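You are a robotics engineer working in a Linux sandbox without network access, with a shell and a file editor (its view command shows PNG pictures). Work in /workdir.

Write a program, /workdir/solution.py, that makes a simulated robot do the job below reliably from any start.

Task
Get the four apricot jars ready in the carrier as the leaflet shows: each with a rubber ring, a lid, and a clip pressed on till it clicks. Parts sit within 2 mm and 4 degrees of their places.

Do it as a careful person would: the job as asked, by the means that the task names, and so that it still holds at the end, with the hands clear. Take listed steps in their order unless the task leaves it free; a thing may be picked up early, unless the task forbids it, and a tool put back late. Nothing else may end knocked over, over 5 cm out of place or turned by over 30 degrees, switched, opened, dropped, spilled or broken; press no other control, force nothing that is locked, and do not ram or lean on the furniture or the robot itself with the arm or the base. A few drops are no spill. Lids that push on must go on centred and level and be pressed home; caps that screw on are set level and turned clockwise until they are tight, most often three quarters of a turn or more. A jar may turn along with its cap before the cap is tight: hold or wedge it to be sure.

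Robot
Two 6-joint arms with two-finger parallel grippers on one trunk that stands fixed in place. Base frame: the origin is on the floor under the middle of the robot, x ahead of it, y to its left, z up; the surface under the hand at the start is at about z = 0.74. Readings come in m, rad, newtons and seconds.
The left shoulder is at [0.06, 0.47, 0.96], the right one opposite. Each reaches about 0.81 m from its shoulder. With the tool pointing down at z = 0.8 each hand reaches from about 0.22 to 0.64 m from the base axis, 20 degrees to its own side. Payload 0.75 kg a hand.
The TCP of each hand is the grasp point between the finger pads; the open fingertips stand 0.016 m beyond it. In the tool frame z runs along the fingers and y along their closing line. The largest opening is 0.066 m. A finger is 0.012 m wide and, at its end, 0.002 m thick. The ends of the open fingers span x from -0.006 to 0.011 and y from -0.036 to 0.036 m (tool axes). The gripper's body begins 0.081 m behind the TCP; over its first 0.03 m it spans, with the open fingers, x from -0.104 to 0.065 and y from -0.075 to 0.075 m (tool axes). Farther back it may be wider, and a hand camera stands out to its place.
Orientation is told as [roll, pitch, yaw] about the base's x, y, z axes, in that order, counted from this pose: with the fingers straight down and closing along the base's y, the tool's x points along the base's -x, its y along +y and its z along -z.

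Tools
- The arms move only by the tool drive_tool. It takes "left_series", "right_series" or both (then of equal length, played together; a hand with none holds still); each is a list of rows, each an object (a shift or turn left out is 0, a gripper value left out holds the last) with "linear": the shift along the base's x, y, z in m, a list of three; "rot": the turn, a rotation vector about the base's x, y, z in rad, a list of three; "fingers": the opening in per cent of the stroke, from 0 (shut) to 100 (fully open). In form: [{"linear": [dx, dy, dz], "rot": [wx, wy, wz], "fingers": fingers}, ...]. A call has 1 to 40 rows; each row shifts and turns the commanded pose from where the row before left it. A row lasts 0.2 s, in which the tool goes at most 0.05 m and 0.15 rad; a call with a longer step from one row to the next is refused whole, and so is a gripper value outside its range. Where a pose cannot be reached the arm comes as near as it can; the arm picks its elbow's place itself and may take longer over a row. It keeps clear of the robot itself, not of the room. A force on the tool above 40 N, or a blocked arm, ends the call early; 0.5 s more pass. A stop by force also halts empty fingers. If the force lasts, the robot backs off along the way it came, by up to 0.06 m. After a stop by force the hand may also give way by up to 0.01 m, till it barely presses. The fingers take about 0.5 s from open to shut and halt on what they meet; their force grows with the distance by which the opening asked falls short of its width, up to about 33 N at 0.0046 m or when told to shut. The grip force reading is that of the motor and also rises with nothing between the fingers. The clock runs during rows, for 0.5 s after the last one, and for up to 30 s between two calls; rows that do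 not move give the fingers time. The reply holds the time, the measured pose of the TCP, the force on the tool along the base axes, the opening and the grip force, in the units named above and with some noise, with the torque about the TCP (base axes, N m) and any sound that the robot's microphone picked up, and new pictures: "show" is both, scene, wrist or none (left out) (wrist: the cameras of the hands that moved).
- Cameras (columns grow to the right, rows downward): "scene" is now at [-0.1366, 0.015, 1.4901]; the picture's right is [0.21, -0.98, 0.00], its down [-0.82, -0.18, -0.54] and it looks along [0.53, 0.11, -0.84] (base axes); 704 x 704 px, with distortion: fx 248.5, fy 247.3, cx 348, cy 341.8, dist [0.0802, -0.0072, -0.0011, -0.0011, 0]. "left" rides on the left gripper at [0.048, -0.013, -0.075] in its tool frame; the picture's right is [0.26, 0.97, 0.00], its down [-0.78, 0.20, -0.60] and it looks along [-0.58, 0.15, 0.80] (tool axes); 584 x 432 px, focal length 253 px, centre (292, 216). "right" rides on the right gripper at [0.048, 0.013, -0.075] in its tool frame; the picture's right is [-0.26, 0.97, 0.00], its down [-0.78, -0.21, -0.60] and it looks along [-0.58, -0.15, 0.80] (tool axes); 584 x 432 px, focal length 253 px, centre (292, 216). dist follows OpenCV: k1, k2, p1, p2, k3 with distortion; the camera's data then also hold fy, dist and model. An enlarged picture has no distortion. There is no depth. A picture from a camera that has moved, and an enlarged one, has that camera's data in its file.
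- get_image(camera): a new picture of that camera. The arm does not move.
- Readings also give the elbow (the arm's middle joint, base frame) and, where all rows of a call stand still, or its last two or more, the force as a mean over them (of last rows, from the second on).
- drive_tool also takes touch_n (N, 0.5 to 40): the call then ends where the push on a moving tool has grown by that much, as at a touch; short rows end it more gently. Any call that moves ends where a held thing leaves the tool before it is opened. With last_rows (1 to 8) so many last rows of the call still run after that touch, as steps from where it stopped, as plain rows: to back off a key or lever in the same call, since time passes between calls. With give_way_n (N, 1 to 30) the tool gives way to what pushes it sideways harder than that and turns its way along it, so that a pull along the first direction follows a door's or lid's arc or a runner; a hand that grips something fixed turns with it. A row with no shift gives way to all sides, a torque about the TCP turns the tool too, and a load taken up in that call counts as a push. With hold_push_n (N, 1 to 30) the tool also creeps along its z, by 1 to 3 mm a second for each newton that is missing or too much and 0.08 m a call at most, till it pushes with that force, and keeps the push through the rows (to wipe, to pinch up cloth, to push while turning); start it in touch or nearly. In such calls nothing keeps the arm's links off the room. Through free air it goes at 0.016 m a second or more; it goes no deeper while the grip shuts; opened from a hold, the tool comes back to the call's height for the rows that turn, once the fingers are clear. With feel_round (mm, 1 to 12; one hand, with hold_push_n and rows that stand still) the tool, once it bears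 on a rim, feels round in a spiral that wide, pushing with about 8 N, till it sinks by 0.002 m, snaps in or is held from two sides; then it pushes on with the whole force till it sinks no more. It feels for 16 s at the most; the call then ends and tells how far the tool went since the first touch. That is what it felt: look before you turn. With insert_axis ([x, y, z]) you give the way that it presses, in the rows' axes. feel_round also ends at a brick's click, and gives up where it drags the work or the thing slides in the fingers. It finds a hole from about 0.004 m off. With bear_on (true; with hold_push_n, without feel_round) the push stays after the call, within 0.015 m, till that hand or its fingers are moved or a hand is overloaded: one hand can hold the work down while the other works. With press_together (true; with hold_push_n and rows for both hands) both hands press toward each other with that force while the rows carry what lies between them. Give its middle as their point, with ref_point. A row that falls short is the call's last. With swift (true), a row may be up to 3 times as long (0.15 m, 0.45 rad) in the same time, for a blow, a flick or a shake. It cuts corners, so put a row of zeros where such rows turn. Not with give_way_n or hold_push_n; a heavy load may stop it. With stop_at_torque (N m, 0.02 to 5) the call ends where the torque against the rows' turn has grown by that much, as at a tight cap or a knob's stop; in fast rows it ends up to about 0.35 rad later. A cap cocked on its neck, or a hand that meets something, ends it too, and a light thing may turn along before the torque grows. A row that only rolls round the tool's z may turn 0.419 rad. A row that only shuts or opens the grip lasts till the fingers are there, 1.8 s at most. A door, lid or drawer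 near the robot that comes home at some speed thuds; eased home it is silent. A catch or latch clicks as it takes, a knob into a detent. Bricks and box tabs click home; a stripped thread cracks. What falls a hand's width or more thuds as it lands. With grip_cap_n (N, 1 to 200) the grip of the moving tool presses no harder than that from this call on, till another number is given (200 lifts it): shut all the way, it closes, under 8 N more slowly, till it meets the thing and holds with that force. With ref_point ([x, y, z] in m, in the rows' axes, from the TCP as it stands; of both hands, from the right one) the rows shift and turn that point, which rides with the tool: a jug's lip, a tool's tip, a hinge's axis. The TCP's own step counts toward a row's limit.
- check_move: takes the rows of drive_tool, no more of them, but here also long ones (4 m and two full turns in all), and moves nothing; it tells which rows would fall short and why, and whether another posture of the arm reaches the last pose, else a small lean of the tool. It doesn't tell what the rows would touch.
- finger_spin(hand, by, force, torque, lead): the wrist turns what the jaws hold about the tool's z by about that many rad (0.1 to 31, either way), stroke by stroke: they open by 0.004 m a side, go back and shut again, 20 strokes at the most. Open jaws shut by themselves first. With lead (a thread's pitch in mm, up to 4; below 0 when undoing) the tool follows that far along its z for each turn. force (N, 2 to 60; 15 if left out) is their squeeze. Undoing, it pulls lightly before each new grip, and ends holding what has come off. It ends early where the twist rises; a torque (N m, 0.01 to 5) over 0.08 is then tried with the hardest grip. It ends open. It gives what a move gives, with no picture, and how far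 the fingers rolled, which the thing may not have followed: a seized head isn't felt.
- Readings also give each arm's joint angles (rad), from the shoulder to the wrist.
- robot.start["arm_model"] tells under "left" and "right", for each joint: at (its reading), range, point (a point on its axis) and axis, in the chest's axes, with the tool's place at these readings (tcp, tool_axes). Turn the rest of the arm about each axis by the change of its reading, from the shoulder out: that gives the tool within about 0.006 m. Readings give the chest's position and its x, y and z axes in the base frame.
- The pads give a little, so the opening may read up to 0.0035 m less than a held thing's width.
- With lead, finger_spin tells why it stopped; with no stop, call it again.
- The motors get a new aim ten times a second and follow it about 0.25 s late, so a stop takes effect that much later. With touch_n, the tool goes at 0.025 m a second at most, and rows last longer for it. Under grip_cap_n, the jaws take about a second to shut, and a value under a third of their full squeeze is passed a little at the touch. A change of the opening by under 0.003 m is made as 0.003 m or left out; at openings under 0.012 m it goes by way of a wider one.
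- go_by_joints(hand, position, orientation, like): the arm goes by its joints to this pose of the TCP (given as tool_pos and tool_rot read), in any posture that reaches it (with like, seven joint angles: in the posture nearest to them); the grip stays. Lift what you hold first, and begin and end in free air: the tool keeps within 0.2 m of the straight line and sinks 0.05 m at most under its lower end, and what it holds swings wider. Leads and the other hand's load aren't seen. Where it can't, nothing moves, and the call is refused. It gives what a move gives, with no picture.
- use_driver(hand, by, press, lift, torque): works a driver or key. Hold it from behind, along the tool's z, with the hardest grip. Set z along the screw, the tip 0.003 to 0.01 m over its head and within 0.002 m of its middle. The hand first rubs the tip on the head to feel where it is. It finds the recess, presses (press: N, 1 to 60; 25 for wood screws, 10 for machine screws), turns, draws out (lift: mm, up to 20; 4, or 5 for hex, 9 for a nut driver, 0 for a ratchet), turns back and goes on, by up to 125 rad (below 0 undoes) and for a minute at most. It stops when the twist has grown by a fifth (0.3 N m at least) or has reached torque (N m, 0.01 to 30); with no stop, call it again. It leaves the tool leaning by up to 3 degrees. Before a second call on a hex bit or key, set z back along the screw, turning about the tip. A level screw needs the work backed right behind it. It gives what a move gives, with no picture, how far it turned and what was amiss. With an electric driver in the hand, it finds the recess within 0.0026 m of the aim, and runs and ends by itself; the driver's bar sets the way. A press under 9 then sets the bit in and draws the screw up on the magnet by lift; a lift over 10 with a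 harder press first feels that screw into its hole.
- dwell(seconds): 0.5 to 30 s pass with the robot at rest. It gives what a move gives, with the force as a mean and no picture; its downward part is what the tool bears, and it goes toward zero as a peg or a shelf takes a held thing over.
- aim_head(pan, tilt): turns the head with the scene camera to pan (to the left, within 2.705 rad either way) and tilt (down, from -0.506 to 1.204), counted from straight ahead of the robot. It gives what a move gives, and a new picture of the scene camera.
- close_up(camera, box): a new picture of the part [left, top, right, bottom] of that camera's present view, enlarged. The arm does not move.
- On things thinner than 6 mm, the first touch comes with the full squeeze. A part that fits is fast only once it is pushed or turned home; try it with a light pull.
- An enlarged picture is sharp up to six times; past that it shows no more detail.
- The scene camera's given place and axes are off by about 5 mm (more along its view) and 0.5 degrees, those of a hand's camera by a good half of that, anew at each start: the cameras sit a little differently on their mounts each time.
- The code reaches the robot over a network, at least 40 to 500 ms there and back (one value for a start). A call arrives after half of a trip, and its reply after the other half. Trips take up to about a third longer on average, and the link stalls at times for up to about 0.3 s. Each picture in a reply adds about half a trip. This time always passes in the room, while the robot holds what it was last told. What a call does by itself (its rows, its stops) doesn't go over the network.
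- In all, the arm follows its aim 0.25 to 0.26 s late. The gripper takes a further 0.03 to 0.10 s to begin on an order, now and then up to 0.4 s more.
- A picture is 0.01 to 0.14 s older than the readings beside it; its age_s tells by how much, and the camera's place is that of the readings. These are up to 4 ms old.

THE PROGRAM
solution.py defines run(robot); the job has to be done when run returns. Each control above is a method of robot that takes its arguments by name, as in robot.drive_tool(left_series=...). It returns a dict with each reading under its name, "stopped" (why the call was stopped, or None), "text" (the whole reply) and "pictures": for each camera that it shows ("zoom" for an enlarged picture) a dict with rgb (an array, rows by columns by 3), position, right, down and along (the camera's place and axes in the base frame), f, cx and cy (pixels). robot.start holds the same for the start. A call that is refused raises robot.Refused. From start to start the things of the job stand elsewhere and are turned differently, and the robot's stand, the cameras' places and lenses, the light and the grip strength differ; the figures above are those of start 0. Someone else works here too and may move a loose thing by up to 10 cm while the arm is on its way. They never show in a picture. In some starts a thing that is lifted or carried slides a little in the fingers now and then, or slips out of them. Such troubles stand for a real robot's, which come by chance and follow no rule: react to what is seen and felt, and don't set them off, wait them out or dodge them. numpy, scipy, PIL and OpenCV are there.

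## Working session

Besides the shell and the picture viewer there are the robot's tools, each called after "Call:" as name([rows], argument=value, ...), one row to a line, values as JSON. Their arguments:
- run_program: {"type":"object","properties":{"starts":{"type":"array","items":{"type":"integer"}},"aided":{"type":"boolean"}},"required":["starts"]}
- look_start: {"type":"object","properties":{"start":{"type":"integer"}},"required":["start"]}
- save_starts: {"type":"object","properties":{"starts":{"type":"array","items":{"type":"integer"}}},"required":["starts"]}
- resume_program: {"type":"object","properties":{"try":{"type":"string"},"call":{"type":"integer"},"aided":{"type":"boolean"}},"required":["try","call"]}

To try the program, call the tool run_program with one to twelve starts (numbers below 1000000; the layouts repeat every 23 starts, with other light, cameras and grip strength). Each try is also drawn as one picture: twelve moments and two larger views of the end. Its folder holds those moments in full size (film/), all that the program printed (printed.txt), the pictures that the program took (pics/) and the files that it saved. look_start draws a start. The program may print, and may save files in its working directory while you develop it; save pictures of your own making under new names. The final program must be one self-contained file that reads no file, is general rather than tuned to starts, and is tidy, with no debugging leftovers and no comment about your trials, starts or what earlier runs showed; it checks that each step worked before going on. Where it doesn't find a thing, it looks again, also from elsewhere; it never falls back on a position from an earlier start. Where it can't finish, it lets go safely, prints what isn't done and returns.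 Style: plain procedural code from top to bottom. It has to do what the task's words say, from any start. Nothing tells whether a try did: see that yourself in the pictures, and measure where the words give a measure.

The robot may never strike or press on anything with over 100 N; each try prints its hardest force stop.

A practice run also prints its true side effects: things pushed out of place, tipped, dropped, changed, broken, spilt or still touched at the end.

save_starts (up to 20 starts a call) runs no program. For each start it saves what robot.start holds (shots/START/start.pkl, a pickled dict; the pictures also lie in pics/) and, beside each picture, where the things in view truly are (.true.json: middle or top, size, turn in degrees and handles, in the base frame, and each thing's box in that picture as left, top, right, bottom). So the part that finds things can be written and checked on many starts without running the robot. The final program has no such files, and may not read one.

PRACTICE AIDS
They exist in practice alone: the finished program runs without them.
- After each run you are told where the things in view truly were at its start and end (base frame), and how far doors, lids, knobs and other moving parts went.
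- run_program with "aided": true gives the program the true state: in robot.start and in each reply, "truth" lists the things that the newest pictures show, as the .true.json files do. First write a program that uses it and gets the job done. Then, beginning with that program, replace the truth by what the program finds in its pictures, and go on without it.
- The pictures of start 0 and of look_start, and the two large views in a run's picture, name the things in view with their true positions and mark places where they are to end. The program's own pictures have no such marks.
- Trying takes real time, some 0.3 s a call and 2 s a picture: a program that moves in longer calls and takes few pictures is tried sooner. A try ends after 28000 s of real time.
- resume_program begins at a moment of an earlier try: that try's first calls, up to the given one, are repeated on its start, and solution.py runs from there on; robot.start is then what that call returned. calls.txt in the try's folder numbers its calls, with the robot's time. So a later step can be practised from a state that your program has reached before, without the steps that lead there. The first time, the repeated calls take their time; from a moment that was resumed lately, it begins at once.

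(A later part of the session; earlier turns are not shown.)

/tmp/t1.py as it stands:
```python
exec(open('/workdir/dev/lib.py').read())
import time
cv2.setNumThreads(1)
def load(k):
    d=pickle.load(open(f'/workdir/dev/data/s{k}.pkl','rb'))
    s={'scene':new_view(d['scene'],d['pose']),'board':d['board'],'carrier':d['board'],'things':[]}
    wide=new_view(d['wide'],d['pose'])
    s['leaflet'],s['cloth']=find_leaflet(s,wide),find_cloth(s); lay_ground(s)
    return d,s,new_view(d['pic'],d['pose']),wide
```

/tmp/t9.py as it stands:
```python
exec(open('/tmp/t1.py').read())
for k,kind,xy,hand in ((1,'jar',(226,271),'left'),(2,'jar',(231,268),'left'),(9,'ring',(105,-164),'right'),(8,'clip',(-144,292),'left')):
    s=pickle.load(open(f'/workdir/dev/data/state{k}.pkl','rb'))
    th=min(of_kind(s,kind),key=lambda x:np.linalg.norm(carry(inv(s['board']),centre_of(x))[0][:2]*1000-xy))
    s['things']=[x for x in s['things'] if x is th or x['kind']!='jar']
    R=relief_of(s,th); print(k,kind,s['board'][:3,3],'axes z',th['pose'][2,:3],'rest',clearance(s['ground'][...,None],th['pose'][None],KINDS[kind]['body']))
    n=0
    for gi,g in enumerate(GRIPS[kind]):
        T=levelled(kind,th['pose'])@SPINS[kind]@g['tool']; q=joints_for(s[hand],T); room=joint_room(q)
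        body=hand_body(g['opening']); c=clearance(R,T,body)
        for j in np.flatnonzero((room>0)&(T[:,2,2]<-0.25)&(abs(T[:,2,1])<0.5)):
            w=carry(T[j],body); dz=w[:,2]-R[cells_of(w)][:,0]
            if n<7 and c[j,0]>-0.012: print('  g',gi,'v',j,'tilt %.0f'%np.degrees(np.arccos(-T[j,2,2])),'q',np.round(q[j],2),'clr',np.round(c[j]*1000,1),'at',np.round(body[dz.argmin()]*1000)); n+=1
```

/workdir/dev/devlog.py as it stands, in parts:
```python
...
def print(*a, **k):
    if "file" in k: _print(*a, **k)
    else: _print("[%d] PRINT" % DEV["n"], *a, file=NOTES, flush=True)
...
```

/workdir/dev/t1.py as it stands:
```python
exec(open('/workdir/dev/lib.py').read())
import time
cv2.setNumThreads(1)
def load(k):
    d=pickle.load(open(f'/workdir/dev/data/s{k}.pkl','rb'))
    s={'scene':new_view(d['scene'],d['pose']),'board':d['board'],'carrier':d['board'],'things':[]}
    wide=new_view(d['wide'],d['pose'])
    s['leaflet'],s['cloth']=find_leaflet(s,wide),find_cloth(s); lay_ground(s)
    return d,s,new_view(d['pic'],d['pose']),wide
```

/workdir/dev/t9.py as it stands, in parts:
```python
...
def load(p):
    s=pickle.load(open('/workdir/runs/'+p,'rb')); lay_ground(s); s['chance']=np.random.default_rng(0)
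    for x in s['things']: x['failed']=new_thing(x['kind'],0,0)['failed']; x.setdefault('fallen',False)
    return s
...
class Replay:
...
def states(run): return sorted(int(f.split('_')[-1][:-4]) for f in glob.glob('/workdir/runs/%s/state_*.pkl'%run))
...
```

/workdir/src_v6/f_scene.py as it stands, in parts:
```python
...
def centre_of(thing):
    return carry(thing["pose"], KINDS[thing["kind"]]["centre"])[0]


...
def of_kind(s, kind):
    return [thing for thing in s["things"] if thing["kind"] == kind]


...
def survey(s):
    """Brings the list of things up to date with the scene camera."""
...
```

```bash
cd /workdir && S=1 C=3 python3 dev/pics.py 043_start95 159 163 166 173 184 187; for n in 163 166 173; do python3 -c "
import json;d=json.load(open('runs/043_start95/pics/${n}_zoom.json'));print({k:(v if not isinstance(v,list) else [round(x,3) for x in v]) for k,v in d.items()})"; done; cat src/e_shapes.py | sed -n 1,215p
```

```text
{'position': [-0.126, -0.001, 1.502], 'right': [-0.009, -1.0, 0.0], 'down': [-0.743, 0.006, -0.669], 'along': [0.669, -0.006, -0.743], 'f': 1362.1, 'cx': -125.4, 'cy': 296.1, 'age_s': 0.047}

# ---------------------------------------------------------------- the shapes of things
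#
# Each thing has a shape, for finding it in pictures, and a body: points all over it, for keeping clear of it.

CELL = 0.0015


def box_body(centre, half, step=CELL):
    """Points on the top of a box."""
    return centre + np.stack(grid(*[np.linspace(-h, h, int(2 * h / step) + 2) for h in half[:2]], [half[2]]), 1)


def points_along(corners):
    return np.vstack([np.linspace(a, b, int(np.linalg.norm(np.subtract(a, b)) / CELL) + 2)
                      for a, b in zip(corners, corners[1:])])


def round_body(profile):
    """Points on the surface that a profile of radii and heights sweeps out about the z axis."""
    return np.vstack([radius * spokes(int(7 * radius / CELL) + 1) + z * Z for radius, z in points_along(profile)])


# The board's frame has its origin on the mat, under the middle of the carrier.
TABLE = -0.0092
MAT_NEAR, MAT_FAR, MAT_SIDE, MAT_BORDER = -0.1068, 0.1363, 0.3717, 0.007
CARRIER_HALF, POCKET_FLOOR = 0.108, 0.008
POCKETS = [np.array([x, y, POCKET_FLOOR]) for x in (0.045, -0.045) for y in (-0.045, 0.045)]
POCKET_NAMES = ("far right", "far left", "near right", "near left")
POCKET_INNER, POCKET_OUTER, POCKET_DEPTH = 0.0321, 0.0351, 0.0215
BLOCK_HALF = np.array([0.0083, 0.0193, 0.0114])
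BLOCKS = [np.array([x, y, BLOCK_HALF[2]])
          for x, y in ((-0.085, 0.16), (-0.085, 0.235), (-0.085, 0.31), (-0.06, -0.165))]
RAIL_HALF = np.array([0.0295, 0.0038, 0.0046])
RAILS = [np.array([x, y + side, RAIL_HALF[2]])
         for x in (0.033, 0.105) for y in (-0.165, -0.24) for side in (-0.016, 0.016)]


def carrier_shape(eye):
    rim = np.vstack([circle_edge(POCKET_INNER, POCKET_DEPTH, LIGHTER),
                     circle_edge(POCKET_OUTER, POCKET_DEPTH, -LIGHTER)])
    return np.vstack([rim + np.r_[pocket, np.zeros(8)] for pocket in POCKETS])


def board_shape(eye):
    corners = [(MAT_NEAR, -MAT_SIDE, 0), (MAT_NEAR, MAT_SIDE, 0), (MAT_FAR, MAT_SIDE, 0), (MAT_FAR, -MAT_SIDE, 0)]
    edges = [line_edge(a, b, out, WARMER, 0.007)
             for a, b, out in zip(corners, corners[1:] + corners[:1], (-X, Y, X, -Y))]
    edges.append(carrier_shape(eye))
    for centres, half in ((BLOCKS, BLOCK_HALF), (RAILS, RAIL_HALF)):
        for centre in centres:
            edges += box_edges(centre, half, eye, COOLER)
    return np.vstack(edges)


def carrier_body():
    wall = round_body([(POCKET_INNER + CELL, POCKET_DEPTH), (POCKET_OUTER, POCKET_DEPTH)])
    plate = box_body(0, [CARRIER_HALF, CARRIER_HALF, POCKET_FLOOR])
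    plate = plate[np.linalg.norm(plate[:, :2], 4, axis=1) < CARRIER_HALF]
    return np.vstack([plate, *[wall + pocket for pocket in POCKETS]])


def board_body():
    mat_half = [(MAT_FAR - MAT_NEAR) / 2 + MAT_BORDER, MAT_SIDE + MAT_BORDER, 0]
    return np.vstack([box_body((MAT_NEAR + MAT_FAR) / 2 * X, mat_half),
                      *[box_body(block, BLOCK_HALF) for block in BLOCKS],
                      *[box_body(rail, RAIL_HALF) for rail in RAILS]])


# The leaflet's frame has its origin in the middle of its lower edge, with z along the card.
LEAFLET_HALF_WIDTH, LEAFLET_HEIGHT, LEAFLET_LEAN = 0.211, 0.302, 30 * DEG
LEAFLET_CORNERS = np.array([[0, 1, 0], [0, -1, 0], [0, -1, 1], [0, 1, 1]]) * [0, LEAFLET_HALF_WIDTH, LEAFLET_HEIGHT]


def leaflet_shape(eye):
    return np.vstack([line_edge(LEAFLET_CORNERS[k - 1], LEAFLET_CORNERS[k], out, mix, 0.012)
                      for k, (out, mix) in enumerate(((Y, WARMER), (-Z, ANY), (-Y, WARMER), (Z, WARMER)))])


def leaflet_body():
    return box_body(LEAFLET_HEIGHT / 2 * X, [LEAFLET_HEIGHT / 2, LEAFLET_HALF_WIDTH, 0])[:, ::-1]


# A jar's and a lid's frames lie in the middle of their feet, a ring's in its centre. A clip's frame
# lies in the valley of its back, with x along its length.
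JAR_RADIUS, JAR_HEIGHT, FRUIT_RADIUS, FRUIT_BOTTOM, FRUIT_TOP = 0.029, 0.098, 0.027, 0.0042, 0.072
FLANGE_RADIUS, FLANGE_TOP, LIP_RADIUS, MOUTH_RADIUS = 0.0274, 0.088, 0.021, 0.0188
RING_INNER, RING_OUTER, RING_HALF = 0.0225, 0.0275, 0.0016
LID_RADIUS, LID_FOLD, LID_BRIM, LID_HEIGHT = 0.025, 0.0261, 0.0275, 0.0106
CLIP_HALF_WIDTH, CLIP_HALF_THICKNESS = 0.0061, 0.0004
CLIP_SIDE = np.array([[6.1, 0, 0], [11, 0, 8.4], [22.1, 0, 7.9], [30, 0, 2], [30, 0, -20.3], [26.8, 0, -21.8]]) / 1000
CLIP_LINE = np.vstack([CLIP_SIDE[::-1] * [-1, 1, 1], CLIP_SIDE])
CLIP_FACETS = np.array([[end + side * CLIP_HALF_WIDTH * Y for end in ends for side in (-1, 1)]
                        for ends in zip(CLIP_LINE, CLIP_LINE[1:])])


def jar_shape(eye):
    above, below, near = eye[2] > JAR_HEIGHT, eye[2] < 0, facing(eye, JAR_RADIUS)
    return np.vstack([*flank_edges(eye, FRUIT_RADIUS, 0.008, 0.066, -WARMER),
                      *flank_edges(eye, JAR_RADIUS, 0.008, 0.068, ANY),
                      circle_edge(FRUIT_RADIUS, FRUIT_BOTTOM, -WARMER, near != below),
                      circle_edge(FRUIT_RADIUS, FRUIT_BOTTOM, LIGHTER, near & below),
                      circle_edge(FRUIT_RADIUS, FRUIT_TOP, -WARMER, near != (eye[2] > FRUIT_TOP)),
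                      circle_edge(FLANGE_RADIUS, FLANGE_TOP, ANY, near | above),
                      circle_edge(LIP_RADIUS, JAR_HEIGHT, ANY, near | above),
                      circle_edge(MOUTH_RADIUS, JAR_HEIGHT, ANY, above)])


def potted_jar_shape(eye):
    outline = jar_shape(eye)
    return outline[outline[:, 2] > POCKET_DEPTH + 0.008]


def ring_shape(eye):
    top = RING_HALF * np.sign(eye[2])
    return np.vstack([circle_edge(RING_OUTER, np.where(facing(eye, RING_OUTER), -top, top), -REDDER),
                      circle_edge(RING_INNER, np.where(facing(eye, RING_INNER), top, -top), REDDER)])


def lid_shape(eye):
    above, near = eye[2] > LID_HEIGHT / 2, facing(eye, LID_RADIUS)
    return np.vstack([circle_edge(LID_RADIUS, LID_HEIGHT, ANY, near | above),
                      circle_edge(LID_FOLD, 0.0014, ANY, near & above),
                      circle_edge(LID_BRIM, 0.0, ANY, near | ~above)])


def clip_edges():
    """The edges of the clip's strip: both corners of both its rims, and the folds across it."""
    outs = np.cross(Y, unit(np.diff(CLIP_LINE, axis=0)))
    rims = [line_edge(start + offset, end + offset, out, ANY, 0.004)
            for side in (-1, 1) for face in (-1, 1) for start, end, out in zip(CLIP_LINE, CLIP_LINE[1:], outs)
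            for offset in [side * CLIP_HALF_WIDTH * Y + face * CLIP_HALF_THICKNESS * out]]
    folds = [line_edge(point - CLIP_HALF_WIDTH * Y, point + CLIP_HALF_WIDTH * Y, X + Z, ANY, 0.004)
             for point in CLIP_LINE]
    return np.vstack(rims + folds)


CLIP_EDGES = clip_edges()


def clip_shape(eye):
    """The strip's edges, but for those whose line of sight passes through the strip."""
    points, rays = CLIP_EDGES[:, None, :3], eye - CLIP_EDGES[:, None, :3]
    starts, spans = CLIP_LINE[:-1] - points, np.diff(CLIP_LINE, axis=0)
    crossing, on_ray, on_span = [a[..., 2] * b[..., 0] - a[..., 0] * b[..., 2] + 1e-12
                                 for a, b in ((rays, spans), (starts, spans), (starts, rays))]
    through = ((on_ray / crossing > 1e-4) & (np.abs(on_span / crossing - 0.5) < 0.5)
               & (np.abs(points[..., 1] + on_ray / crossing * rays[..., 1]) < CLIP_HALF_WIDTH))
    return np.c_[CLIP_EDGES[:, :10], ~through.any(1)]


def clip_body():
    return np.vstack([points_along(CLIP_LINE) + y * Y for y in np.linspace(-CLIP_HALF_WIDTH, CLIP_HALF_WIDTH, 9)])


def turns(count, whole=2 * np.pi):
    return spin(2, np.arange(count) * whole / count)


ON_SIDE, UPSIDE_DOWN = spin(0, np.pi / 2), spin(0, np.pi)

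# For each kind of part: its shape, body and centre, the ways in which it may lie about, or lean after a
# fall, its weight in newtons, the height of its seat over the pocket's floor and the parts that centre it.
KINDS = {
    "jar": {"shape": jar_shape, "least merit": 0.53, "centre": 0.049 * Z, "size": 0.06,
            "body": round_body([(0, 0), (JAR_RADIUS, 0), (JAR_RADIUS, 0.074), (FLANGE_RADIUS, FLANGE_TOP),
                                (LIP_RADIUS, FLANGE_TOP), (LIP_RADIUS, JAR_HEIGHT), (0, JAR_HEIGHT)]),
            "lies": [turns(1), turns(40) @ ON_SIDE], "leans": (15, 70, 110, 180),
            "weight": 2.8, "seat": 0.0, "bases": []},
    "ring": {"shape": ring_shape, "least merit": 0.58, "centre": 0 * Z, "size": 0.033,
             "body": round_body([(RING_INNER, RING_HALF), (RING_OUTER, RING_HALF), (RING_OUTER, -RING_HALF),
                                 (RING_INNER, -RING_HALF)]),
             "lies": [turns(1), turns(8) @ spin(0, 12 * DEG), turns(12) @ spin(0, 25 * DEG)], "leans": (40, 55, 68, 80),
             "weight": 0.0, "seat": FLANGE_TOP + RING_HALF, "bases": ["jar"]},
    "lid": {"shape": lid_shape, "least merit": 0.66, "centre": 0.005 * Z, "size": 0.033,
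            "body": round_body([(0, 0), (LID_BRIM, 0), (LID_RADIUS, LID_HEIGHT), (0, LID_HEIGHT)]),
            "lies": [turns(1), turns(8) @ spin(0, 11 * DEG), turns(12) @ spin(0, 20 * DEG), turns(1) @ UPSIDE_DOWN],
            "leans": (40, 58, 75, 100, 120, 140, 160),
            "weight": 0.0, "seat": FLANGE_TOP + 0.004, "bases": ["jar"]},
    "clip": {"shape": clip_shape, "least merit": 0.55, "centre": -0.007 * Z, "size": 0.037, "body": clip_body(),
             "lies": [*[turns(36) @ spin(0, lean * DEG) for lean in (90, 72, 112)],
                      turns(18, np.pi), turns(18, np.pi) @ UPSIDE_DOWN], "leans": (25, 50, 135, 158),
             "weight": 0.0, "seat": 0.1035, "bases": ["jar", "lid"]},
}

# Sections of a finger in the tool's frame: z, the span in x, and the span in y counted from the pad.
FINGER = np.array([[15.5, -1.5, 9, 0, 2], [0, -6, 11, 0.5, 6], [-20, -13, 12.5, 3, 15], [-40, -22, 16, 5, 24],
                   [-55, -27, 28, 6, 27], [-75, -20, 20, 7, 27]]) / 1000


def finger_corners(opening):
    return [np.array([[x, side * (opening / 2 + y), z] for z, *spans in FINGER for x in spans[:2] for y in spans[2:]])
            for side in (-1, 1)]


def prism(corners, half_width):
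    """Points on the sides of a prism along y, from its corners in x and z (all in millimetres)."""
    rim = np.vstack([np.linspace(a, b, int(np.hypot(*np.subtract(a, b)) / 14) + 1, endpoint=False)
                     for a, b in zip(corners, corners[1:] + corners[:1])])
    across = np.linspace(-half_width, half_width, half_width // 8 + 1)
    return np.array([[x, y, z] for x, z in rim for y in across]) / 1000


# The gripper's rail, its motor with the wrist, its bracket and its camera, each with some room to spare.
GRIPPER = np.vstack([prism([(-25, -70), (23, -70), (23, -106), (-25, -106)], 79),
                     prism([(-40, -83), (33, -83), (37, -130), (48, -200), (0, -250), (-48, -200), (-40, -130)], 36),
                     prism([(-40, -104), (-61, -104), (-97, -84), (-115, -115), (-68, -137)], 30),
                     prism([(35, -61), (65, -61), (69, -93), (35, -97)], 30)])


def hand_body(opening):
    heights = np.r_[0.0155:-0.01:-0.004, -0.016:-0.075:-0.009]
    spans = np.transpose([np.interp(-heights, -FINGER[:, 0], FINGER[:, k]) for k in range(1, 5)])
    return np.vstack([[[x, side * (opening / 2 + y), z] for z, span in zip(heights, spans) for side in (-1, 1)
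                       for x in np.linspace(*span[:2], 4) for y in span[2:]], GRIPPER])Traceback (most recent call last):
  File "<string>", line 2, in <module>
    import json;d=json.load(open('runs/043_start95/pics/163_zoom.json'));print({k:(v if not isinstance(v,list) else [round(x,3) for x in v]) for k,v in d.items()})
                            ~~~~^^^^^^^^^^^^^^^^^^^^^^^^^^^^^^^^^^^^^^^
FileNotFoundError: [Errno 2] No such file or directory: 'runs/043_start95/pics/163_zoom.json'
Traceback (most recent call last):
  File "<string>", line 2, in <module>
    import json;d=json.load(open('runs/043_start95/pics/173_zoom.json'));print({k:(v if not isinstance(v,list) else [round(x,3) for x in v]) for k,v in d.items()})
                            ~~~~^^^^^^^^^^^^^^^^^^^^^^^^^^^^^^^^^^^^^^^
FileNotFoundError: [Errno 2] No such file or directory: 'runs/043_start95/pics/173_zoom.json'
```

View /tmp/a.png

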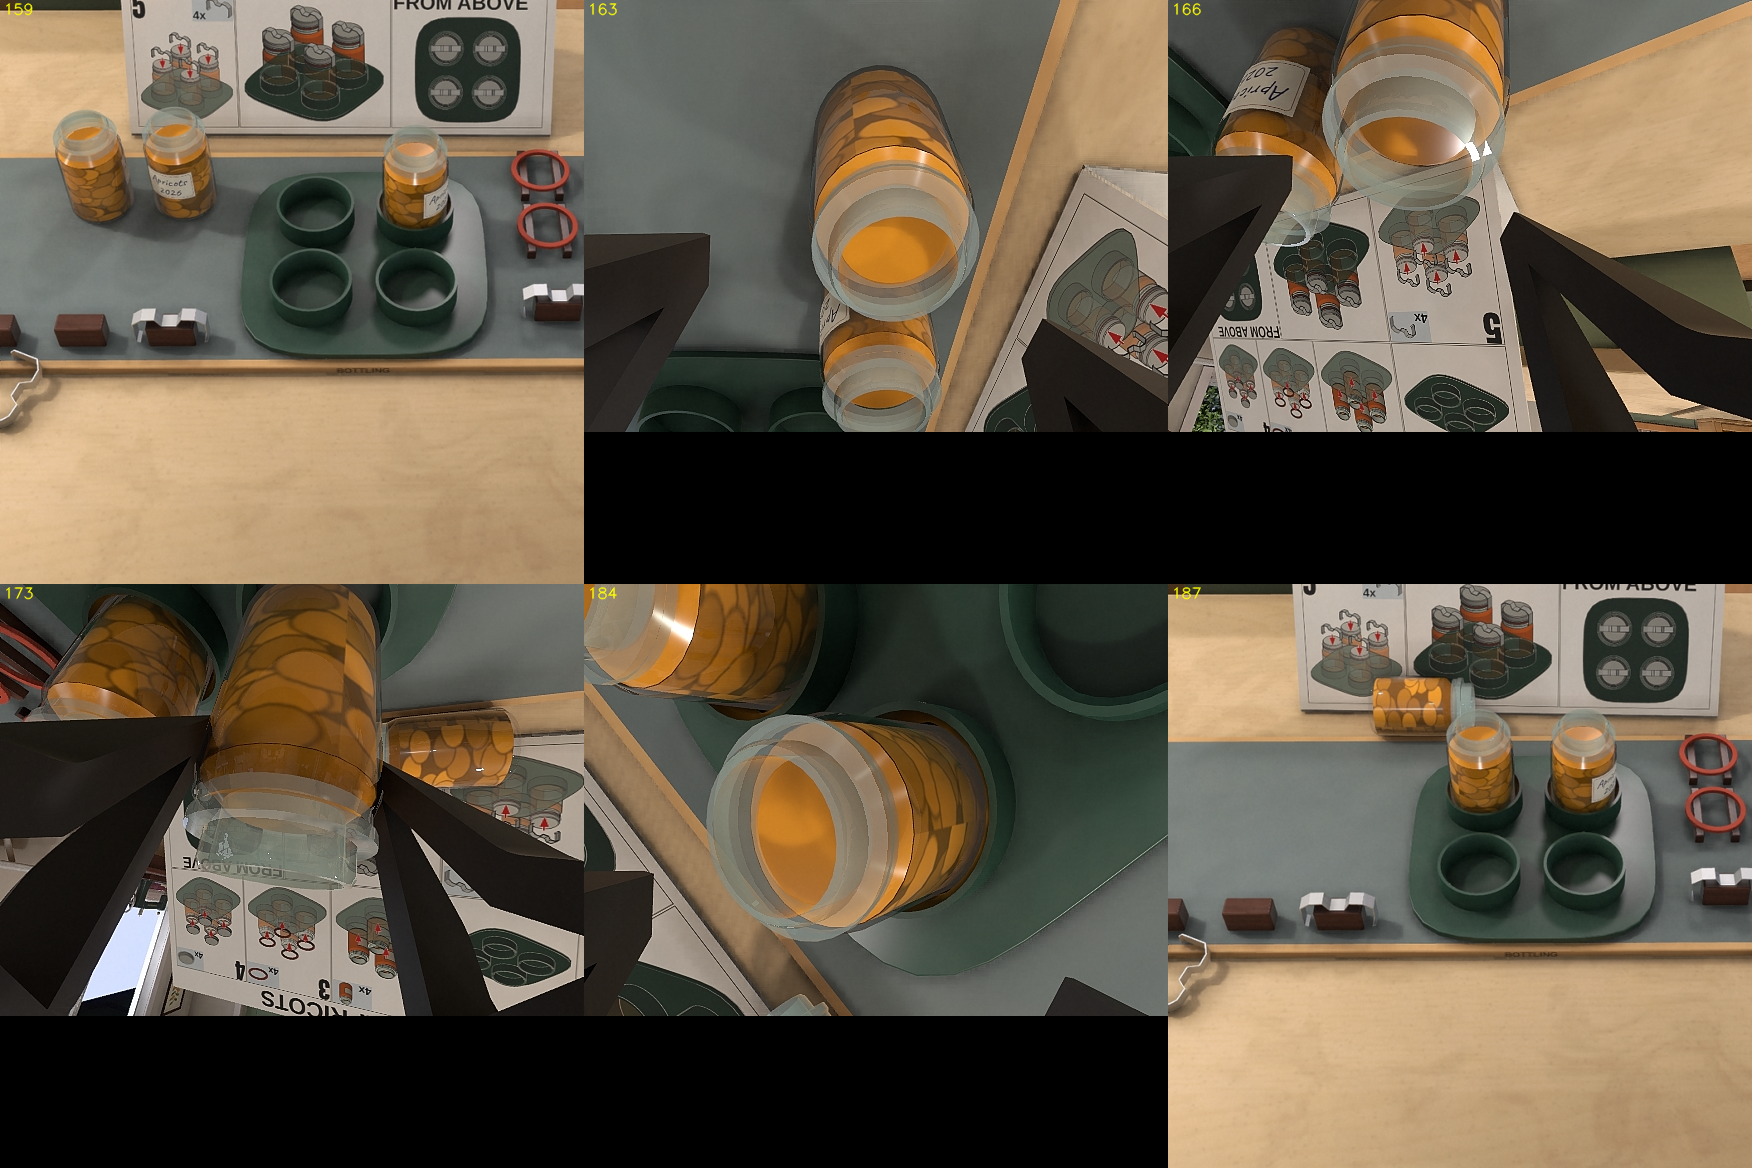

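```bash
cd /workdir && cat dev/t9.py; echo ------; cat dev/surv.py; echo ------; cat dev/lib.py; echo -----; cat src/d_pictures.py | sed -n 1,120p; ls runs/044_start95 | head -20; W=170 bash dev/nt.sh 044_start95 0 200 | head -60
```

```text
exec(open('/workdir/dev/lib.py').read())
import time
def load(p):
    s=pickle.load(open('/workdir/runs/'+p,'rb')); lay_ground(s); s['chance']=np.random.default_rng(0)
    for x in s['things']: x['failed']=new_thing(x['kind'],0,0)['failed']; x.setdefault('fallen',False)
    return s
def lean(T): return int(np.degrees(np.arccos(-T[2,2])))
def tell(s,p):
    if p is None: return 'NONE'
    g=inv(s['board'])@p['goal']
    return '%s grip %d lean %d cost %.1f -> %s tilt %.0f'%(p['arm']['hand'],p['choice'][1],lean(p['tool']),p['cost'],np.round(g[:3,3]*1000),np.degrees(np.arccos(g[2,2])))
class Replay:
    class Refused(Exception): pass
    def __init__(self,run,n):
        P=runpics('/workdir/runs/'+run); self.files=[P[k] for k in sorted(P) if k>n]
    def close_up(self,**kw): return {'pictures':{'zoom':loadpic(self.files.pop(0))}}
def states(run): return sorted(int(f.split('_')[-1][:-4]) for f in glob.glob('/workdir/runs/%s/state_*.pkl'%run))
def replay(run,n):
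    s=load('%s/state_%d.pkl'%(run,n)); s['robot']=Replay(run,n); return s
------
# surv.py RUN from to [k]: the k-th tile of each survey
exec(open('/workdir/dev/lib.py').read())
run='/workdir/runs/'+sys.argv[1]; P=runpics(run); ims=[]; lo,hi=int(sys.argv[2]),int(sys.argv[3]); ks=[int(k) for k in sys.argv[4:]] or [0,1]
sc=[n for n in sorted(P) if Image.open(P[n]).size[0]==Image.open(P[n]).size[1]]
for n in sc:
    if lo<=n<=hi and n-1 not in sc and n+2 in sc:
        im=np.hstack([cv2.resize(np.array(Image.open(P[n+k]).convert('RGB')),(int(os.environ.get('W',230)),)*2,interpolation=cv2.INTER_AREA) for k in ks])
        cv2.putText(im,str(n),(3,14),0,0.5,(255,255,0),1,cv2.LINE_AA); ims.append(im)
sheet(ims,int(os.environ.get('C',3)))
------
import glob, pickle, json, sys, os
exec("".join(open(f).read() for f in sorted(glob.glob('/workdir/src/[a-z]_*.py'))))
np.set_printoptions(precision=4, suppress=True, linewidth=170)
def note(*a,quiet=False): pass
where=vs=shot=mm=lambda *a:''
from PIL import Image
sys.path.insert(0,'/workdir/dev')
from mont import mont
def loadpic(f):
    c=json.load(open(f.replace('.png','.json')))
    c['rgb']=np.array(Image.open(f).convert('RGB'))
    return c
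def runpics(run):
    F=[f for f in sorted(glob.glob(run+'/pics/*.png'),key=lambda f:int(os.path.basename(f).split('_')[0])) if not os.path.basename(f).startswith('000')]
    if os.path.exists(run+'/log.pkl'): N=[d['n'] for d in pickle.load(open(run+'/log.pkl','rb')) for _ in range(d['npics'])]
    else: N=[int(l.split()[0]) for l in open(run+'/calls.txt') if l.split()[-1] in ('close_up','get_image','aim_head')]
    return dict(zip(N,F[len(F)-len(N):]))
def shots(run):
    P=runpics(run); S=pickle.load(open(run+'/shots.pkl','rb'))
    for sh in S: sh['file']=P[sh['n']]; sh['run']=run
    return S
def view_of(sh,hidden=True):
    w=new_view(loadpic(sh['file']),sh['cam']); w['tool']=sh['tool']
    if hidden: w['hidden']=np.unpackbits(sh['hidden'])[:w['hidden'].size].reshape(w['hidden'].shape)
    return w
def draw(view,items,scale=1,box=None,label=None,step=1):
    im=np.ascontiguousarray(view['image'].clip(0,255).astype(np.uint8))
    im[view['hidden']>0]=im[view['hidden']>0]//2+np.array([0,0,80],np.uint8)
    o=np.zeros(2)
    if box is not None:
        b=np.round(box).astype(int); pad=cv2.copyMakeBorder(im,2000,2000,2000,2000,cv2.BORDER_CONSTANT); im=np.ascontiguousarray(pad[b[1]+2000:b[3]+2000,b[0]+2000:b[2]+2000]); o=b[:2]
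    im=cv2.resize(im,None,fx=scale,fy=scale,interpolation=cv2.INTER_CUBIC)
    for shape,pose in items:
        e=outline_in(view,shape,pose); at,n=trace(view,e,pose)
        idx,nn,off,_=match_edges(view,e,pose,1.5); ok=np.zeros(len(e),bool); ok[idx]=np.abs(off)<0.9
        for p,g in zip(at[::step].clip(-999,9999),ok[::step]): cv2.circle(im,tuple(np.round(((p-o)*scale-0.5)*4).astype(int)),4,(0,255,0) if g else (255,0,255),-1,cv2.LINE_AA,2)
    if label: cv2.putText(im,str(label),(3,12),0,0.4,(255,255,0),1,cv2.LINE_AA)
    return im
def sheet(ims,cols,path='/tmp/a.png'):
    h=max(i.shape[0] for i in ims); w=max(i.shape[1] for i in ims); rows=-(-len(ims)//cols); out=np.zeros((rows*h,cols*w,3),np.uint8)
    for k,i in enumerate(ims): out[k//cols*h:k//cols*h+i.shape[0],k%cols*w:k%cols*w+i.shape[1]]=i
    Image.fromarray(out).save(path)
-----

# ---------------------------------------------------------------- pictures and outlines
#
# An outline is an array with a row for each edge point: place (0:3), direction of the edge (3:6), a
# direction across it (6:9), the mix of colours that grows that way (9: its number in MIXES, negative
# where it falls) and whether the point can be seen (10). A shape gives the outline for an eye's place.

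ANY, LIGHTER, WARMER, REDDER, COOLER = range(5)
MIXES = np.array([[0, 0, 0], [1 / 3, 1 / 3, 1 / 3], [0.5, 0, -0.5], [0.5, -0.5, 0], [0, 0.5, 0.5]], np.float32)
DIRECTIONS = 16
UNSEEN_SCORE = 70
CLUTTER = 0.6


def stated_pose(picture):
    pose = shift(*picture["position"])
    pose[:3, :3] = Rotation.from_matrix(np.transpose([picture[k] for k in ("right", "down", "along")])).as_matrix()
    return pose


def new_view(picture, pose):
    rgb = np.asarray(picture["rgb"], np.float32)
    return {"pose": pose, "f": picture["f"], "centre": np.array([picture["cx"], picture["cy"]]),
            "dist": picture.get("dist"), "image": cv2.GaussianBlur(rgb, (0, 0), 0.7), "maps": {},
            "size": np.array(rgb.shape[1::-1]), "hidden": np.zeros(rgb.shape[:2], np.uint8)}


def project(view, points):
    local = (points - view["pose"][:3, 3]) @ view["pose"][:3, :3]
    flat = local[..., :2] / np.maximum(local[..., 2:], 1e-3)
    if view["dist"] is not None:
        r2 = (flat ** 2).sum(-1, keepdims=True)
        flat = flat * (1 + view["dist"][0] * r2 + view["dist"][1] * r2 ** 2)
    return view["f"] * flat + view["centre"]


def point_at(view, pixel, height):
    """The point at a height that a pixel shows."""
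    ray = view["pose"][:3, :3] @ np.r_[(pixel - view["centre"]) / view["f"], 1]
    return view["pose"][:3, 3] + ray * (height - view["pose"][2, 3]) / min(ray[2], -0.05)


def pixels_per_metre(view, point):
    return view["f"] / max(0.02, (point - view["pose"][:3, 3]) @ view["pose"][:3, 2])


def sample(image, pixels, smooth=cv2.INTER_LINEAR):
    """The image at a two-dimensional array of pixel places."""
    return cv2.remap(image, (pixels - 0.5).astype(np.float32), None, smooth, borderMode=cv2.BORDER_REPLICATE)


def hiding(view, bodies, margin=0.001):
    """The view with what some convex bodies cover marked as hidden."""
    hidden = view["hidden"].copy()
    for points in bodies:
        hull = cv2.convexHull(np.clip(project(view, points), -9000, 9000).astype(np.int32))
        cv2.fillConvexPoly(hidden, hull, 1)
        cv2.polylines(hidden, [hull], True, 1, 1 + int(2 * margin * pixels_per_metre(view, points.mean(0))))
    return dict(view, hidden=hidden)


def cropped(view, point, radius):
    """The part of a wide view that shows what lies within a distance of a point."""
    half = int(1.3 * radius * pixels_per_metre(view, point)) + 10
    if 4 * half > view["size"].max():
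        return view
    middle = np.clip(project(view, point), 0, view["size"]).astype(int)
    low, high = np.maximum(middle - half, 0), np.minimum(middle + half, view["size"])
    part = np.s_[low[1]:high[1], low[0]:high[0]]
    return dict(view, image=view["image"][part], hidden=view["hidden"][part], centre=view["centre"] - low,
                size=high - low, maps={})


def edge_rows(points, along, across, mix, seen=True):
    rows = np.empty((len(points), 11))
    rows[:, :3], rows[:, 3:6], rows[:, 6:9], rows[:, 9], rows[:, 10] = points, along, across, mix, seen
    return rows


def line_edge(start, end, across, mix, step, seen=True):
    start, end = np.array(start), np.array(end)
    count = max(2, round(np.linalg.norm(end - start) / step))
    points = start + (np.arange(count)[:, None] + 0.5) / count * (end - start)
    return edge_rows(points, unit(end - start), across, mix, seen)


def spokes(count):
    angle = np.arange(count) * 2 * np.pi / count
    return np.c_[np.cos(angle), np.sin(angle), np.zeros(count)]


def circle_edge(radius, height, mix, seen=True):
    """A circle about the z axis; the mix grows outward."""
    out = spokes(40)
    return edge_rows(radius * out + np.multiply.outer(height, Z), out[:, [1, 0, 2]] * [-1, 1, 0], out, mix, seen)


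def facing(eye, radius):
    """Which points of such a circle lie on the eye's side of its cylinder."""
    return spokes(40) @ eye > radius


def flank_edges(eye, radius, low, high, mix):
    """The two straight sides of a cylinder about the z axis; the mix grows outward."""
    toward, spread = np.arctan2(eye[1], eye[0]), np.arccos(radius / max(radius, np.hypot(*eye[:2])))
    outs = [np.array([np.cos(angle), np.sin(angle), 0]) for angle in (toward - spread, toward + spread)]
    return [line_edge(radius * out + low * Z, radius * out + high * Z, out, mix, 0.003, spread > 0) for out in outs]


def box_edges(centre, half, eye, mix):
    """The silhouette of a box; the mix grows outward."""
    edges, axes = [], np.eye(3)
    for k, a, b in zip(*grid(range(3), (-1, 1), (-1, 1))):
        i, j = (k + 1) % 3, (k + 2) % 3
        middle = centre + a * half[i] * axes[i] + b * half[j] * axes[j]
        reach = (half[k] - 0.002) * axes[k]
        if ((eye - middle)[i] * a > 0) != ((eye - middle)[j] * b > 0):
            edges.append(line_edge(middle - reach, middle + reach, a * axes[i] + b * axes[j], mix, 0.005))
    return edges

calls.txt
film
film.png
log.pkl
notes.txt
pics
printed.txt
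shots.pkl
solution.py
state_1020.pkl
state_1044.pkl
state_105.pkl
state_136.pkl
state_156.pkl
state_183.pkl
state_203.pkl
state_230.pkl
state_246.pkl
state_276.pkl
state_306.pkl
[42] calibrated left 14 [0.6 0.8 0.8]
[77] calibrated right 14 [0.6 0.9 0.9]
[84] see jar 0.81 moved (-0.8 -0.3 0.4) err (-0.4 -0.0 -0.5) tilt 0/0 
[84] PLAN jar 0 @-15,200,49 t0 left 11 2 tilt 0 cost 3.7 @-215,-26,40 t0
[87] hover jar 0.70/0.38 moved (-0.1 -0.1 0.3) err (-0.5 -0.2 -0.2) tilt 0/0 
[98] hold jar 0.59/0.59 (0.3 0.5 0.4 3.7 -1.4 0.0) err (0.0 -0.5 -1.1) tilt 0/0 
[112] see jar 0.76 moved (0.1 0.1 -0.5) err (0.2 0.1 -0.7) tilt 0/0 
[112] PLAN jar 0 @-215,-26,39 t0 right 8 21 tilt 45 cost 0.7 seat
[115] hover jar 0.64/0.64 moved (-0.1 -0.2 0.3) err (0.0 -0.2 -0.4) tilt 0/0 
[123] hold jar 0.50/0.54 (0.2 0.6 -0.6 1.9 11.9 1.8) err (-0.6 -0.4 0.3) tilt 1/0 
[131] landed 1.7 (-0.1 -0.1 -0.8)
[136] see jar 0.82 moved (-1.2 0.6 -0.1) err (-0.1 -0.4 -0.1) tilt 0/0 
[136] inspect jar (1.4 0.1) 0.0 TRUE (-1.0 1.0 0.0) tilt 0 yaw 134
[140] SEAT 0 0.67 j(-1.7 0.9) tw 0.0 TRUE (-1 1 0.0) tilt 0 yaw 134
[149] recentre jar 0 (0.7 -0.0 0.0) twist 0.0 right tilt 43 closing [-0.71  0.71] F [ 1. -0.  0.] open 54.3
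[160] SEAT 0 0.68 j(-1.4 0.2) tw 0.0 TRUE (-1 0 0.0) tilt 0 yaw 134
[163] see jar 0.78 moved (-0.3 0.1 0.3) err (-0.5 0.1 -0.2) tilt 0/0 
[163] PLAN jar 1 @104,334,49 t0 left 13 21 tilt 30 cost 0.1 seat
[166] hover jar 0.69/0.69 moved (0.2 -0.4 -0.4) err (-0.3 -0.3 -0.6) tilt 0/0 
[173] hold jar 0.66/0.66 (-0.3 1.0 -0.3 -5.1 1.8 3.0) err (-0.7 -0.7 -0.2) tilt 0/0 
[183] see jar 0.82 moved (-1.4 -0.6 -0.3) err (-0.4 -0.6 -0.3) tilt 0/0 
[183] inspect jar (1.3 0.3) 0.4 TRUE (-1.0 0.0 0.0) tilt 0 yaw 103
[187] SEAT 1 0.66 j(-1.7 -0.3) tw 0.0 TRUE (-1 0 0.0) tilt 0 yaw 103
[197] recentre jar 1 (1.2 0.0 0.0) twist 0.0 left tilt 38 closing [-0.87 -0.5 ] F [ 2. -0.  1.] open 54.0
```

```bash
cd /workdir && sed -n 96,157p runs/043_start95/calls.txt | awk '{printf "%s:%s ", $1,$4}'; echo; python3 dev/surv.py 043_start95 0 190 1
```

```text
96:drive_tool 97:drive_tool 98:drive_tool 99:drive_tool 100:drive_tool 101:drive_tool 102:drive_tool 103:close_up 104:close_up 105:close_up 106:go_by_joints 107:drive_tool 108:close_up 109:drive_tool 110:drive_tool 111:close_up 112:drive_tool 113:drive_tool 114:drive_tool 115:drive_tool 116:drive_tool 117:drive_tool 118:drive_tool 119:drive_tool 120:drive_tool 121:close_up 122:drive_tool 123:drive_tool 124:drive_tool 125:drive_tool 126:drive_tool 127:drive_tool 128:drive_tool 129:drive_tool 130:drive_tool 131:drive_tool 132:drive_tool 133:drive_tool 134:close_up 135:drive_tool 136:close_up 137:close_up 138:close_up 139:go_by_joints 140:drive_tool 141:drive_tool 142:drive_tool 143:drive_tool 144:drive_tool 145:drive_tool 146:drive_tool 147:drive_tool 148:drive_tool 149:drive_tool 150:drive_tool 151:drive_tool 152:drive_tool 153:drive_tool 154:drive_tool 155:drive_tool 156:drive_tool 157:drive_tool 
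```

View /tmp/a.png

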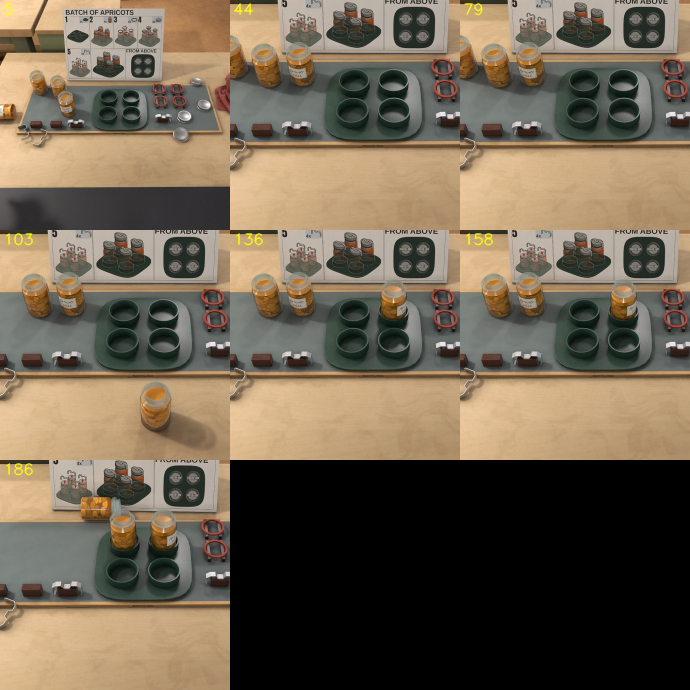

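```bash
cd /workdir && sed -n 120,305p src/d_pictures.py
```

```text
def outline_in(view, shape, pose, most=10000):
    """A shape's outline in its own frame, as the view sees it at a pose."""
    outline = shape((inv(pose) @ view["pose"])[:3, 3])
    outline = outline[outline[:, 10] > 0]
    return outline[np.linspace(0, len(outline) - 1, min(most, len(outline))).astype(int)]


def trace(view, outline, pose):
    """Pixel places of an outline at a pose, and the pixel directions in which its mixes grow."""
    local = inv(view["pose"]) @ pose
    points = carry(local, outline[:, :3])
    flat = points[..., :2] / np.maximum(points[..., 2:], 1e-3)
    along, across = [way[..., :2] - flat * way[..., 2:]
                     for k in (3, 6) for way in [outline[:, k:k + 3] @ np.swapaxes(local[..., :3, :3], -1, -2)]]
    sense = (along[..., 0] * across[..., 1] > along[..., 1] * across[..., 0]) == (outline[:, 9] >= 0)
    return view["f"] * flat + view["centre"], np.arctan2(along[..., 1], along[..., 0]) + np.pi * (sense - 0.5)


def match_edges(view, outline, pose, reach):
    """For each outline point that the view shows, the best picture edge within reach (pixels) across it.

    Gives the rows that have one, their pixel normals, how far the edges lie along these, and how many rows show.
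    """
    at, angle = trace(view, outline, pose)
    pixel = np.clip(at, 0, view["size"] - 1).astype(int)
    inside = ((at > 3) & (at < view["size"] - 3)).all(1)
    index = np.flatnonzero(inside & (view["hidden"][pixel[:, 1], pixel[:, 0]] == 0))
    normal, offsets = np.c_[np.cos(angle), np.sin(angle)][index], np.arange(-reach - 1, reach + 1.01, 0.5)
    if not len(index):
        return index, normal, np.zeros(0), 0
    line = at[index, None] + offsets[:, None] * normal[:, None]
    side = 1.2 * normal[:, None, ::-1] * [-1, 1]
    profile = sum(sample(view["image"], line + k * side, cv2.INTER_CUBIC) for k in (-1, 0, 1)) / 3
    slope = (profile[:, 2:] - profile[:, :-2]) / (profile.mean(1, keepdims=True) + 10)
    mix = np.abs(outline[index, 9:10]).astype(int)
    strength = np.where(mix == ANY, 0.8 * np.sqrt((slope ** 2).mean(2)), (slope * MIXES[mix]).sum(2))
    before, middle, after = strength[:, :-2], strength[:, 1:-1], strength[:, 2:]
    peak = (middle >= before) & (middle > after) & (middle > 0.02)
    score = np.sqrt(np.abs(middle)) * peak * np.exp(-0.5 * (offsets[2:-2] / reach) ** 2)
    best = np.arange(len(index)), score.argmax(1)
    fine = 0.25 * (before - after)[best] / np.minimum((before - 2 * middle + after)[best], -1e-9)
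    good = score[best] > 0
    return index[good], normal[good], (offsets[2:-2][best[1]] + fine)[good], len(index)


def fit_pose(views, shape, pose, spread, reaches, prior=None):
    """Fits a shape's pose to the edges in the views.

    `spread` is how far the pose may be from `prior` (shift and turn, along the outer axes). Gives the
    pose, its information matrix, and the share and the number of edge points that lie on an edge.
    """
    prior = pose if prior is None else prior
    hold = np.diag(1 / np.square(spread))
    for reach in reaches:
        misses, slopes, shown = [], [], 0
        for view in views:
            outline = outline_in(view, shape, pose)
            index, normal, offset, count = match_edges(view, outline, pose, reach)
            points, shown = carry(pose, outline[index, :3]), shown + count
            moves = project(view, points + 1e-5 * np.eye(3)[:, None]) - project(view, points)
            pull = (moves * normal).sum(2).T / 1e-5
            misses.append(-offset)
            slopes.append(np.c_[pull, np.cross(points - pose[:3, 3], pull)])
        miss, slope, step = np.concatenate(misses), np.vstack(slopes), np.zeros(6)
        for width in np.maximum(0.7, 0.7 * reach * 0.8 ** np.arange(6)):
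            weight = 2 / (1 + ((miss + slope @ step) / width) ** 2) ** 2
            information = slope.T @ (weight[:, None] * slope)
            step = -np.linalg.solve(information + hold, slope.T @ (weight * miss) + hold @ gap(prior, pose))
        pose = nudged(pose, step)
    hits = int((np.abs(miss + slope @ step) < 0.9).sum())
    return pose, information, hits / max(shown, 1), hits


def edge_maps(view, mixes, cell):
    """How clear an edge lies near each cell of pixels (0 to 255), for each mix and direction."""
    key = (cell, *mixes)
    if key not in view["maps"]:
        soft = cv2.GaussianBlur(np.log(view["image"] + 10), (0, 0), 0.6)
        maps = []
        for mix in mixes:
            size = angle = 0
            for plane in (cv2.split(soft) if mix == ANY else [soft @ (MIXES[mix] * 1.5)]):
                slope, way = cv2.cartToPolar(*[cv2.Sobel(plane, cv2.CV_32F, *d, scale=1 / 8) for d in ((1, 0), (0, 1))])
                size, angle = np.maximum(size, slope), np.where(slope > size, way, angle)
            strength = np.clip((size - 0.01) * (255 / 0.04), 0, 255).astype(np.uint8)
            period = DIRECTIONS // 2 if mix == ANY else DIRECTIONS
            sector = (angle * (DIRECTIONS / 2 / np.pi)).astype(np.uint8) % period
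            near = [cv2.dilate(strength * (sector == k), np.ones((cell * 2 - 1,) * 2, np.uint8))
                    [cell // 2::cell, cell // 2::cell].copy() for k in range(period)]
            clutter = CLUTTER * np.mean(near, 0) * (mix == ANY)
            maps += [cv2.subtract(np.maximum(near[k % period], near[(k - 1) % period]), clutter.astype(np.uint8))
                     for k in range(DIRECTIONS)]
        view["maps"][key] = np.array(maps)
    return view["maps"][key]


def mixes_of(outline):
    return np.unique(np.abs(outline[:, 9])).astype(int)


def map_places(view, outline, poses, mixes, cell):
    """Where an outline's points fall in the edge maps: layer, row and column."""
    at, angle = trace(view, outline, poses)
    column, row = np.moveaxis(np.floor(at / cell).astype(int), -1, 0)
    sector = np.rint(angle * (DIRECTIONS / 2 / np.pi)).astype(int) % DIRECTIONS
    return DIRECTIONS * np.searchsorted(mixes, np.abs(outline[:, 9])) + sector, row, column


def score_poses(view, outline, poses, cell):
    """How well an outline lies on the picture's edges (0 to 1) at each of many poses."""
    mixes, scores = mixes_of(outline), []
    maps, hidden = edge_maps(view, mixes, cell), view["hidden"][cell // 2::cell, cell // 2::cell]
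    for part in np.array_split(poses, 1 + len(poses) * len(outline) // 30000):
        layer, row, column = map_places(view, outline, part, mixes, cell)
        inside = row.clip(0, maps.shape[1] - 1), column.clip(0, maps.shape[2] - 1)
        seen = (inside[0] == row) & (inside[1] == column) & (hidden[inside] == 0)
        scores.append(np.where(seen, maps[layer, *inside], UNSEEN_SCORE).mean(1) / 255)
    return np.concatenate(scores)


def search_pose(view, shape, pose, pivot, spread, cells, count=500, most=70):
    """The pose nearby that suits the picture best, by ever finer clouds of trial poses that turn about a pivot."""
    outline, chance = outline_in(view, shape, pose, most), np.random.default_rng(0)
    best = np.zeros((1, 6))
    for cell in cells:
        steps = best[chance.integers(len(best), size=count)] + chance.normal(size=(count, 6)) * spread * cell / cells[0]
        steps[:len(best)] = best
        poses = shift(*(pivot + steps[:, :3]).T)
        poses[:, :3, :3] = Rotation.from_rotvec(steps[:, 3:]).as_matrix()
        poses = poses @ shift(*-pivot) @ pose
        order = np.argsort(-score_poses(view, outline, poses, cell), kind="stable")
        best = steps[order[:12]]
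    return poses[order[0]]


def zoom_box(view, points):
    """The part of a view, of the view's own shape, that just holds some points."""
    pixels = project(view, points)
    half = view["size"] / 2 * np.clip((np.ptp(pixels, axis=0) / view["size"]).max(), 1 / 6, 1)
    middle = np.clip((pixels.min(0) + pixels.max(0)) / 2, half, view["size"] - half)
    return np.clip(np.r_[middle - half, middle + half], 0, np.tile(view["size"], 2))


def around(point, radius):
    return point + radius * np.vstack([np.eye(3), -np.eye(3)])


def enlarged(s, camera, box):
    return command(s, "close_up", camera=camera, box=[float(edge) for edge in box])["pictures"]["zoom"]


def scene_view(s, points):
    """An enlarged picture from the scene camera that holds some points."""
    return new_view(enlarged(s, "scene", zoom_box(s["scene"], points)), s["scene"]["pose"])


def stitched_view(s, points):
    """A row of enlarged pictures from the scene camera that holds some points, joined into one view."""
    pixels = np.clip(project(s["scene"], points), 1, s["scene"]["size"] - 1)
    (left, top), (width, side) = pixels.min(0), np.ptp(pixels, axis=0)
    pictures = [enlarged(s, "scene", (x, top, x + side, top + side))
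                for x in np.linspace(left, left + width - side, int(width / (0.97 * side)) + 1)]
    f = pictures[0]["f"]
    firsts = np.array([np.array([-p["cx"], -p["cy"]]) * f / p["f"] for p in pictures])
    lasts = firsts + [np.array(p["rgb"].shape[1::-1]) * f / p["f"] for p in pictures]
    low, high = np.array([firsts[0, 0], firsts[:, 1].max()]) + 2, np.array([lasts[-1, 0], lasts[:, 1].min()]) - 2
    canvas = np.zeros((*(high - low)[::-1].astype(int), 3), np.uint8)
    for picture, first in zip(pictures, firsts):
        scale = f / picture["f"]
        cv2.warpAffine(np.asarray(picture["rgb"], np.uint8), np.c_[scale * np.eye(2), first - low + (scale - 1) / 2],
                       canvas.shape[1::-1], canvas, cv2.INTER_CUBIC, cv2.BORDER_TRANSPARENT)
    return new_view({"rgb": canvas, "f": f, "cx": -low[0], "cy": -low[1]}, s["scene"]["pose"])


def hand_view(s, arm, points=None):
    """A picture from a hand's camera, enlarged to hold some points if they are given."""
    hand = arm["hand"]
    if points is None:
        picture = command(s, "get_image", camera=hand)["pictures"][hand]
    else:
        picture = enlarged(s, hand, zoom_box(dict(arm["lens"], pose=tool_now(arm) @ mount(arm)), points))
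    arm["q"] = solve_joints(hand, stated_pose(picture) @ inv(arm["mount"]))
    view = dict(new_view(picture, tool_now(arm) @ mount(arm)), q=arm["q"], tool=tool_now(arm))
    return hiding(view, [carry(view["tool"], finger) for finger in finger_corners(arm["opening"])])
```

```bash
cd /workdir && cat > /tmp/r95.py <<'EOF'
exec(open('/workdir/dev/t9.py').read())
print(states('044_start95')[:6])
s=load('044_start95/state_%d.pkl'%states('044_start95')[1])
def note(*a,quiet=False):
    if a and a[0] in ('found','gone'): print('   ',*a)
def where(s,t): return np.round(centre_of(t)*1000)
def lst():
    print([(tuple(np.round(centre_of(t)*1000).astype(int).tolist()),t['pocket']) for t in of_kind(s,'jar')])
lst()
for n in (43,78,102):
    s['robot']=Replay('043_start95',n); print('survey',n); survey(s); lst()
EOF
python3 /tmp/r95.py
```

```text
[9, 42, 77, 105, 136, 156]
[((513, 479, 760), None), ((526, 226, 789), None), ((645, 359, 789), None), ((615, 271, 789), None)]
survey 43
    gone jar [525. 226. 789.] 0.12725325424287362
[((512, 479, 760), None), ((643, 359, 789), None), ((613, 271, 789), None)]
survey 78
[((512, 479, 760), None), ((643, 359, 789), None), ((613, 271, 789), None)]
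survey 102
    gone jar [643. 359. 789.] 0.002488054045147471
    found jar [324.  -0. 780.] 0.83
[((512, 479, 760), None), ((613, 271, 789), None), ((324, 0, 780), None)]
```

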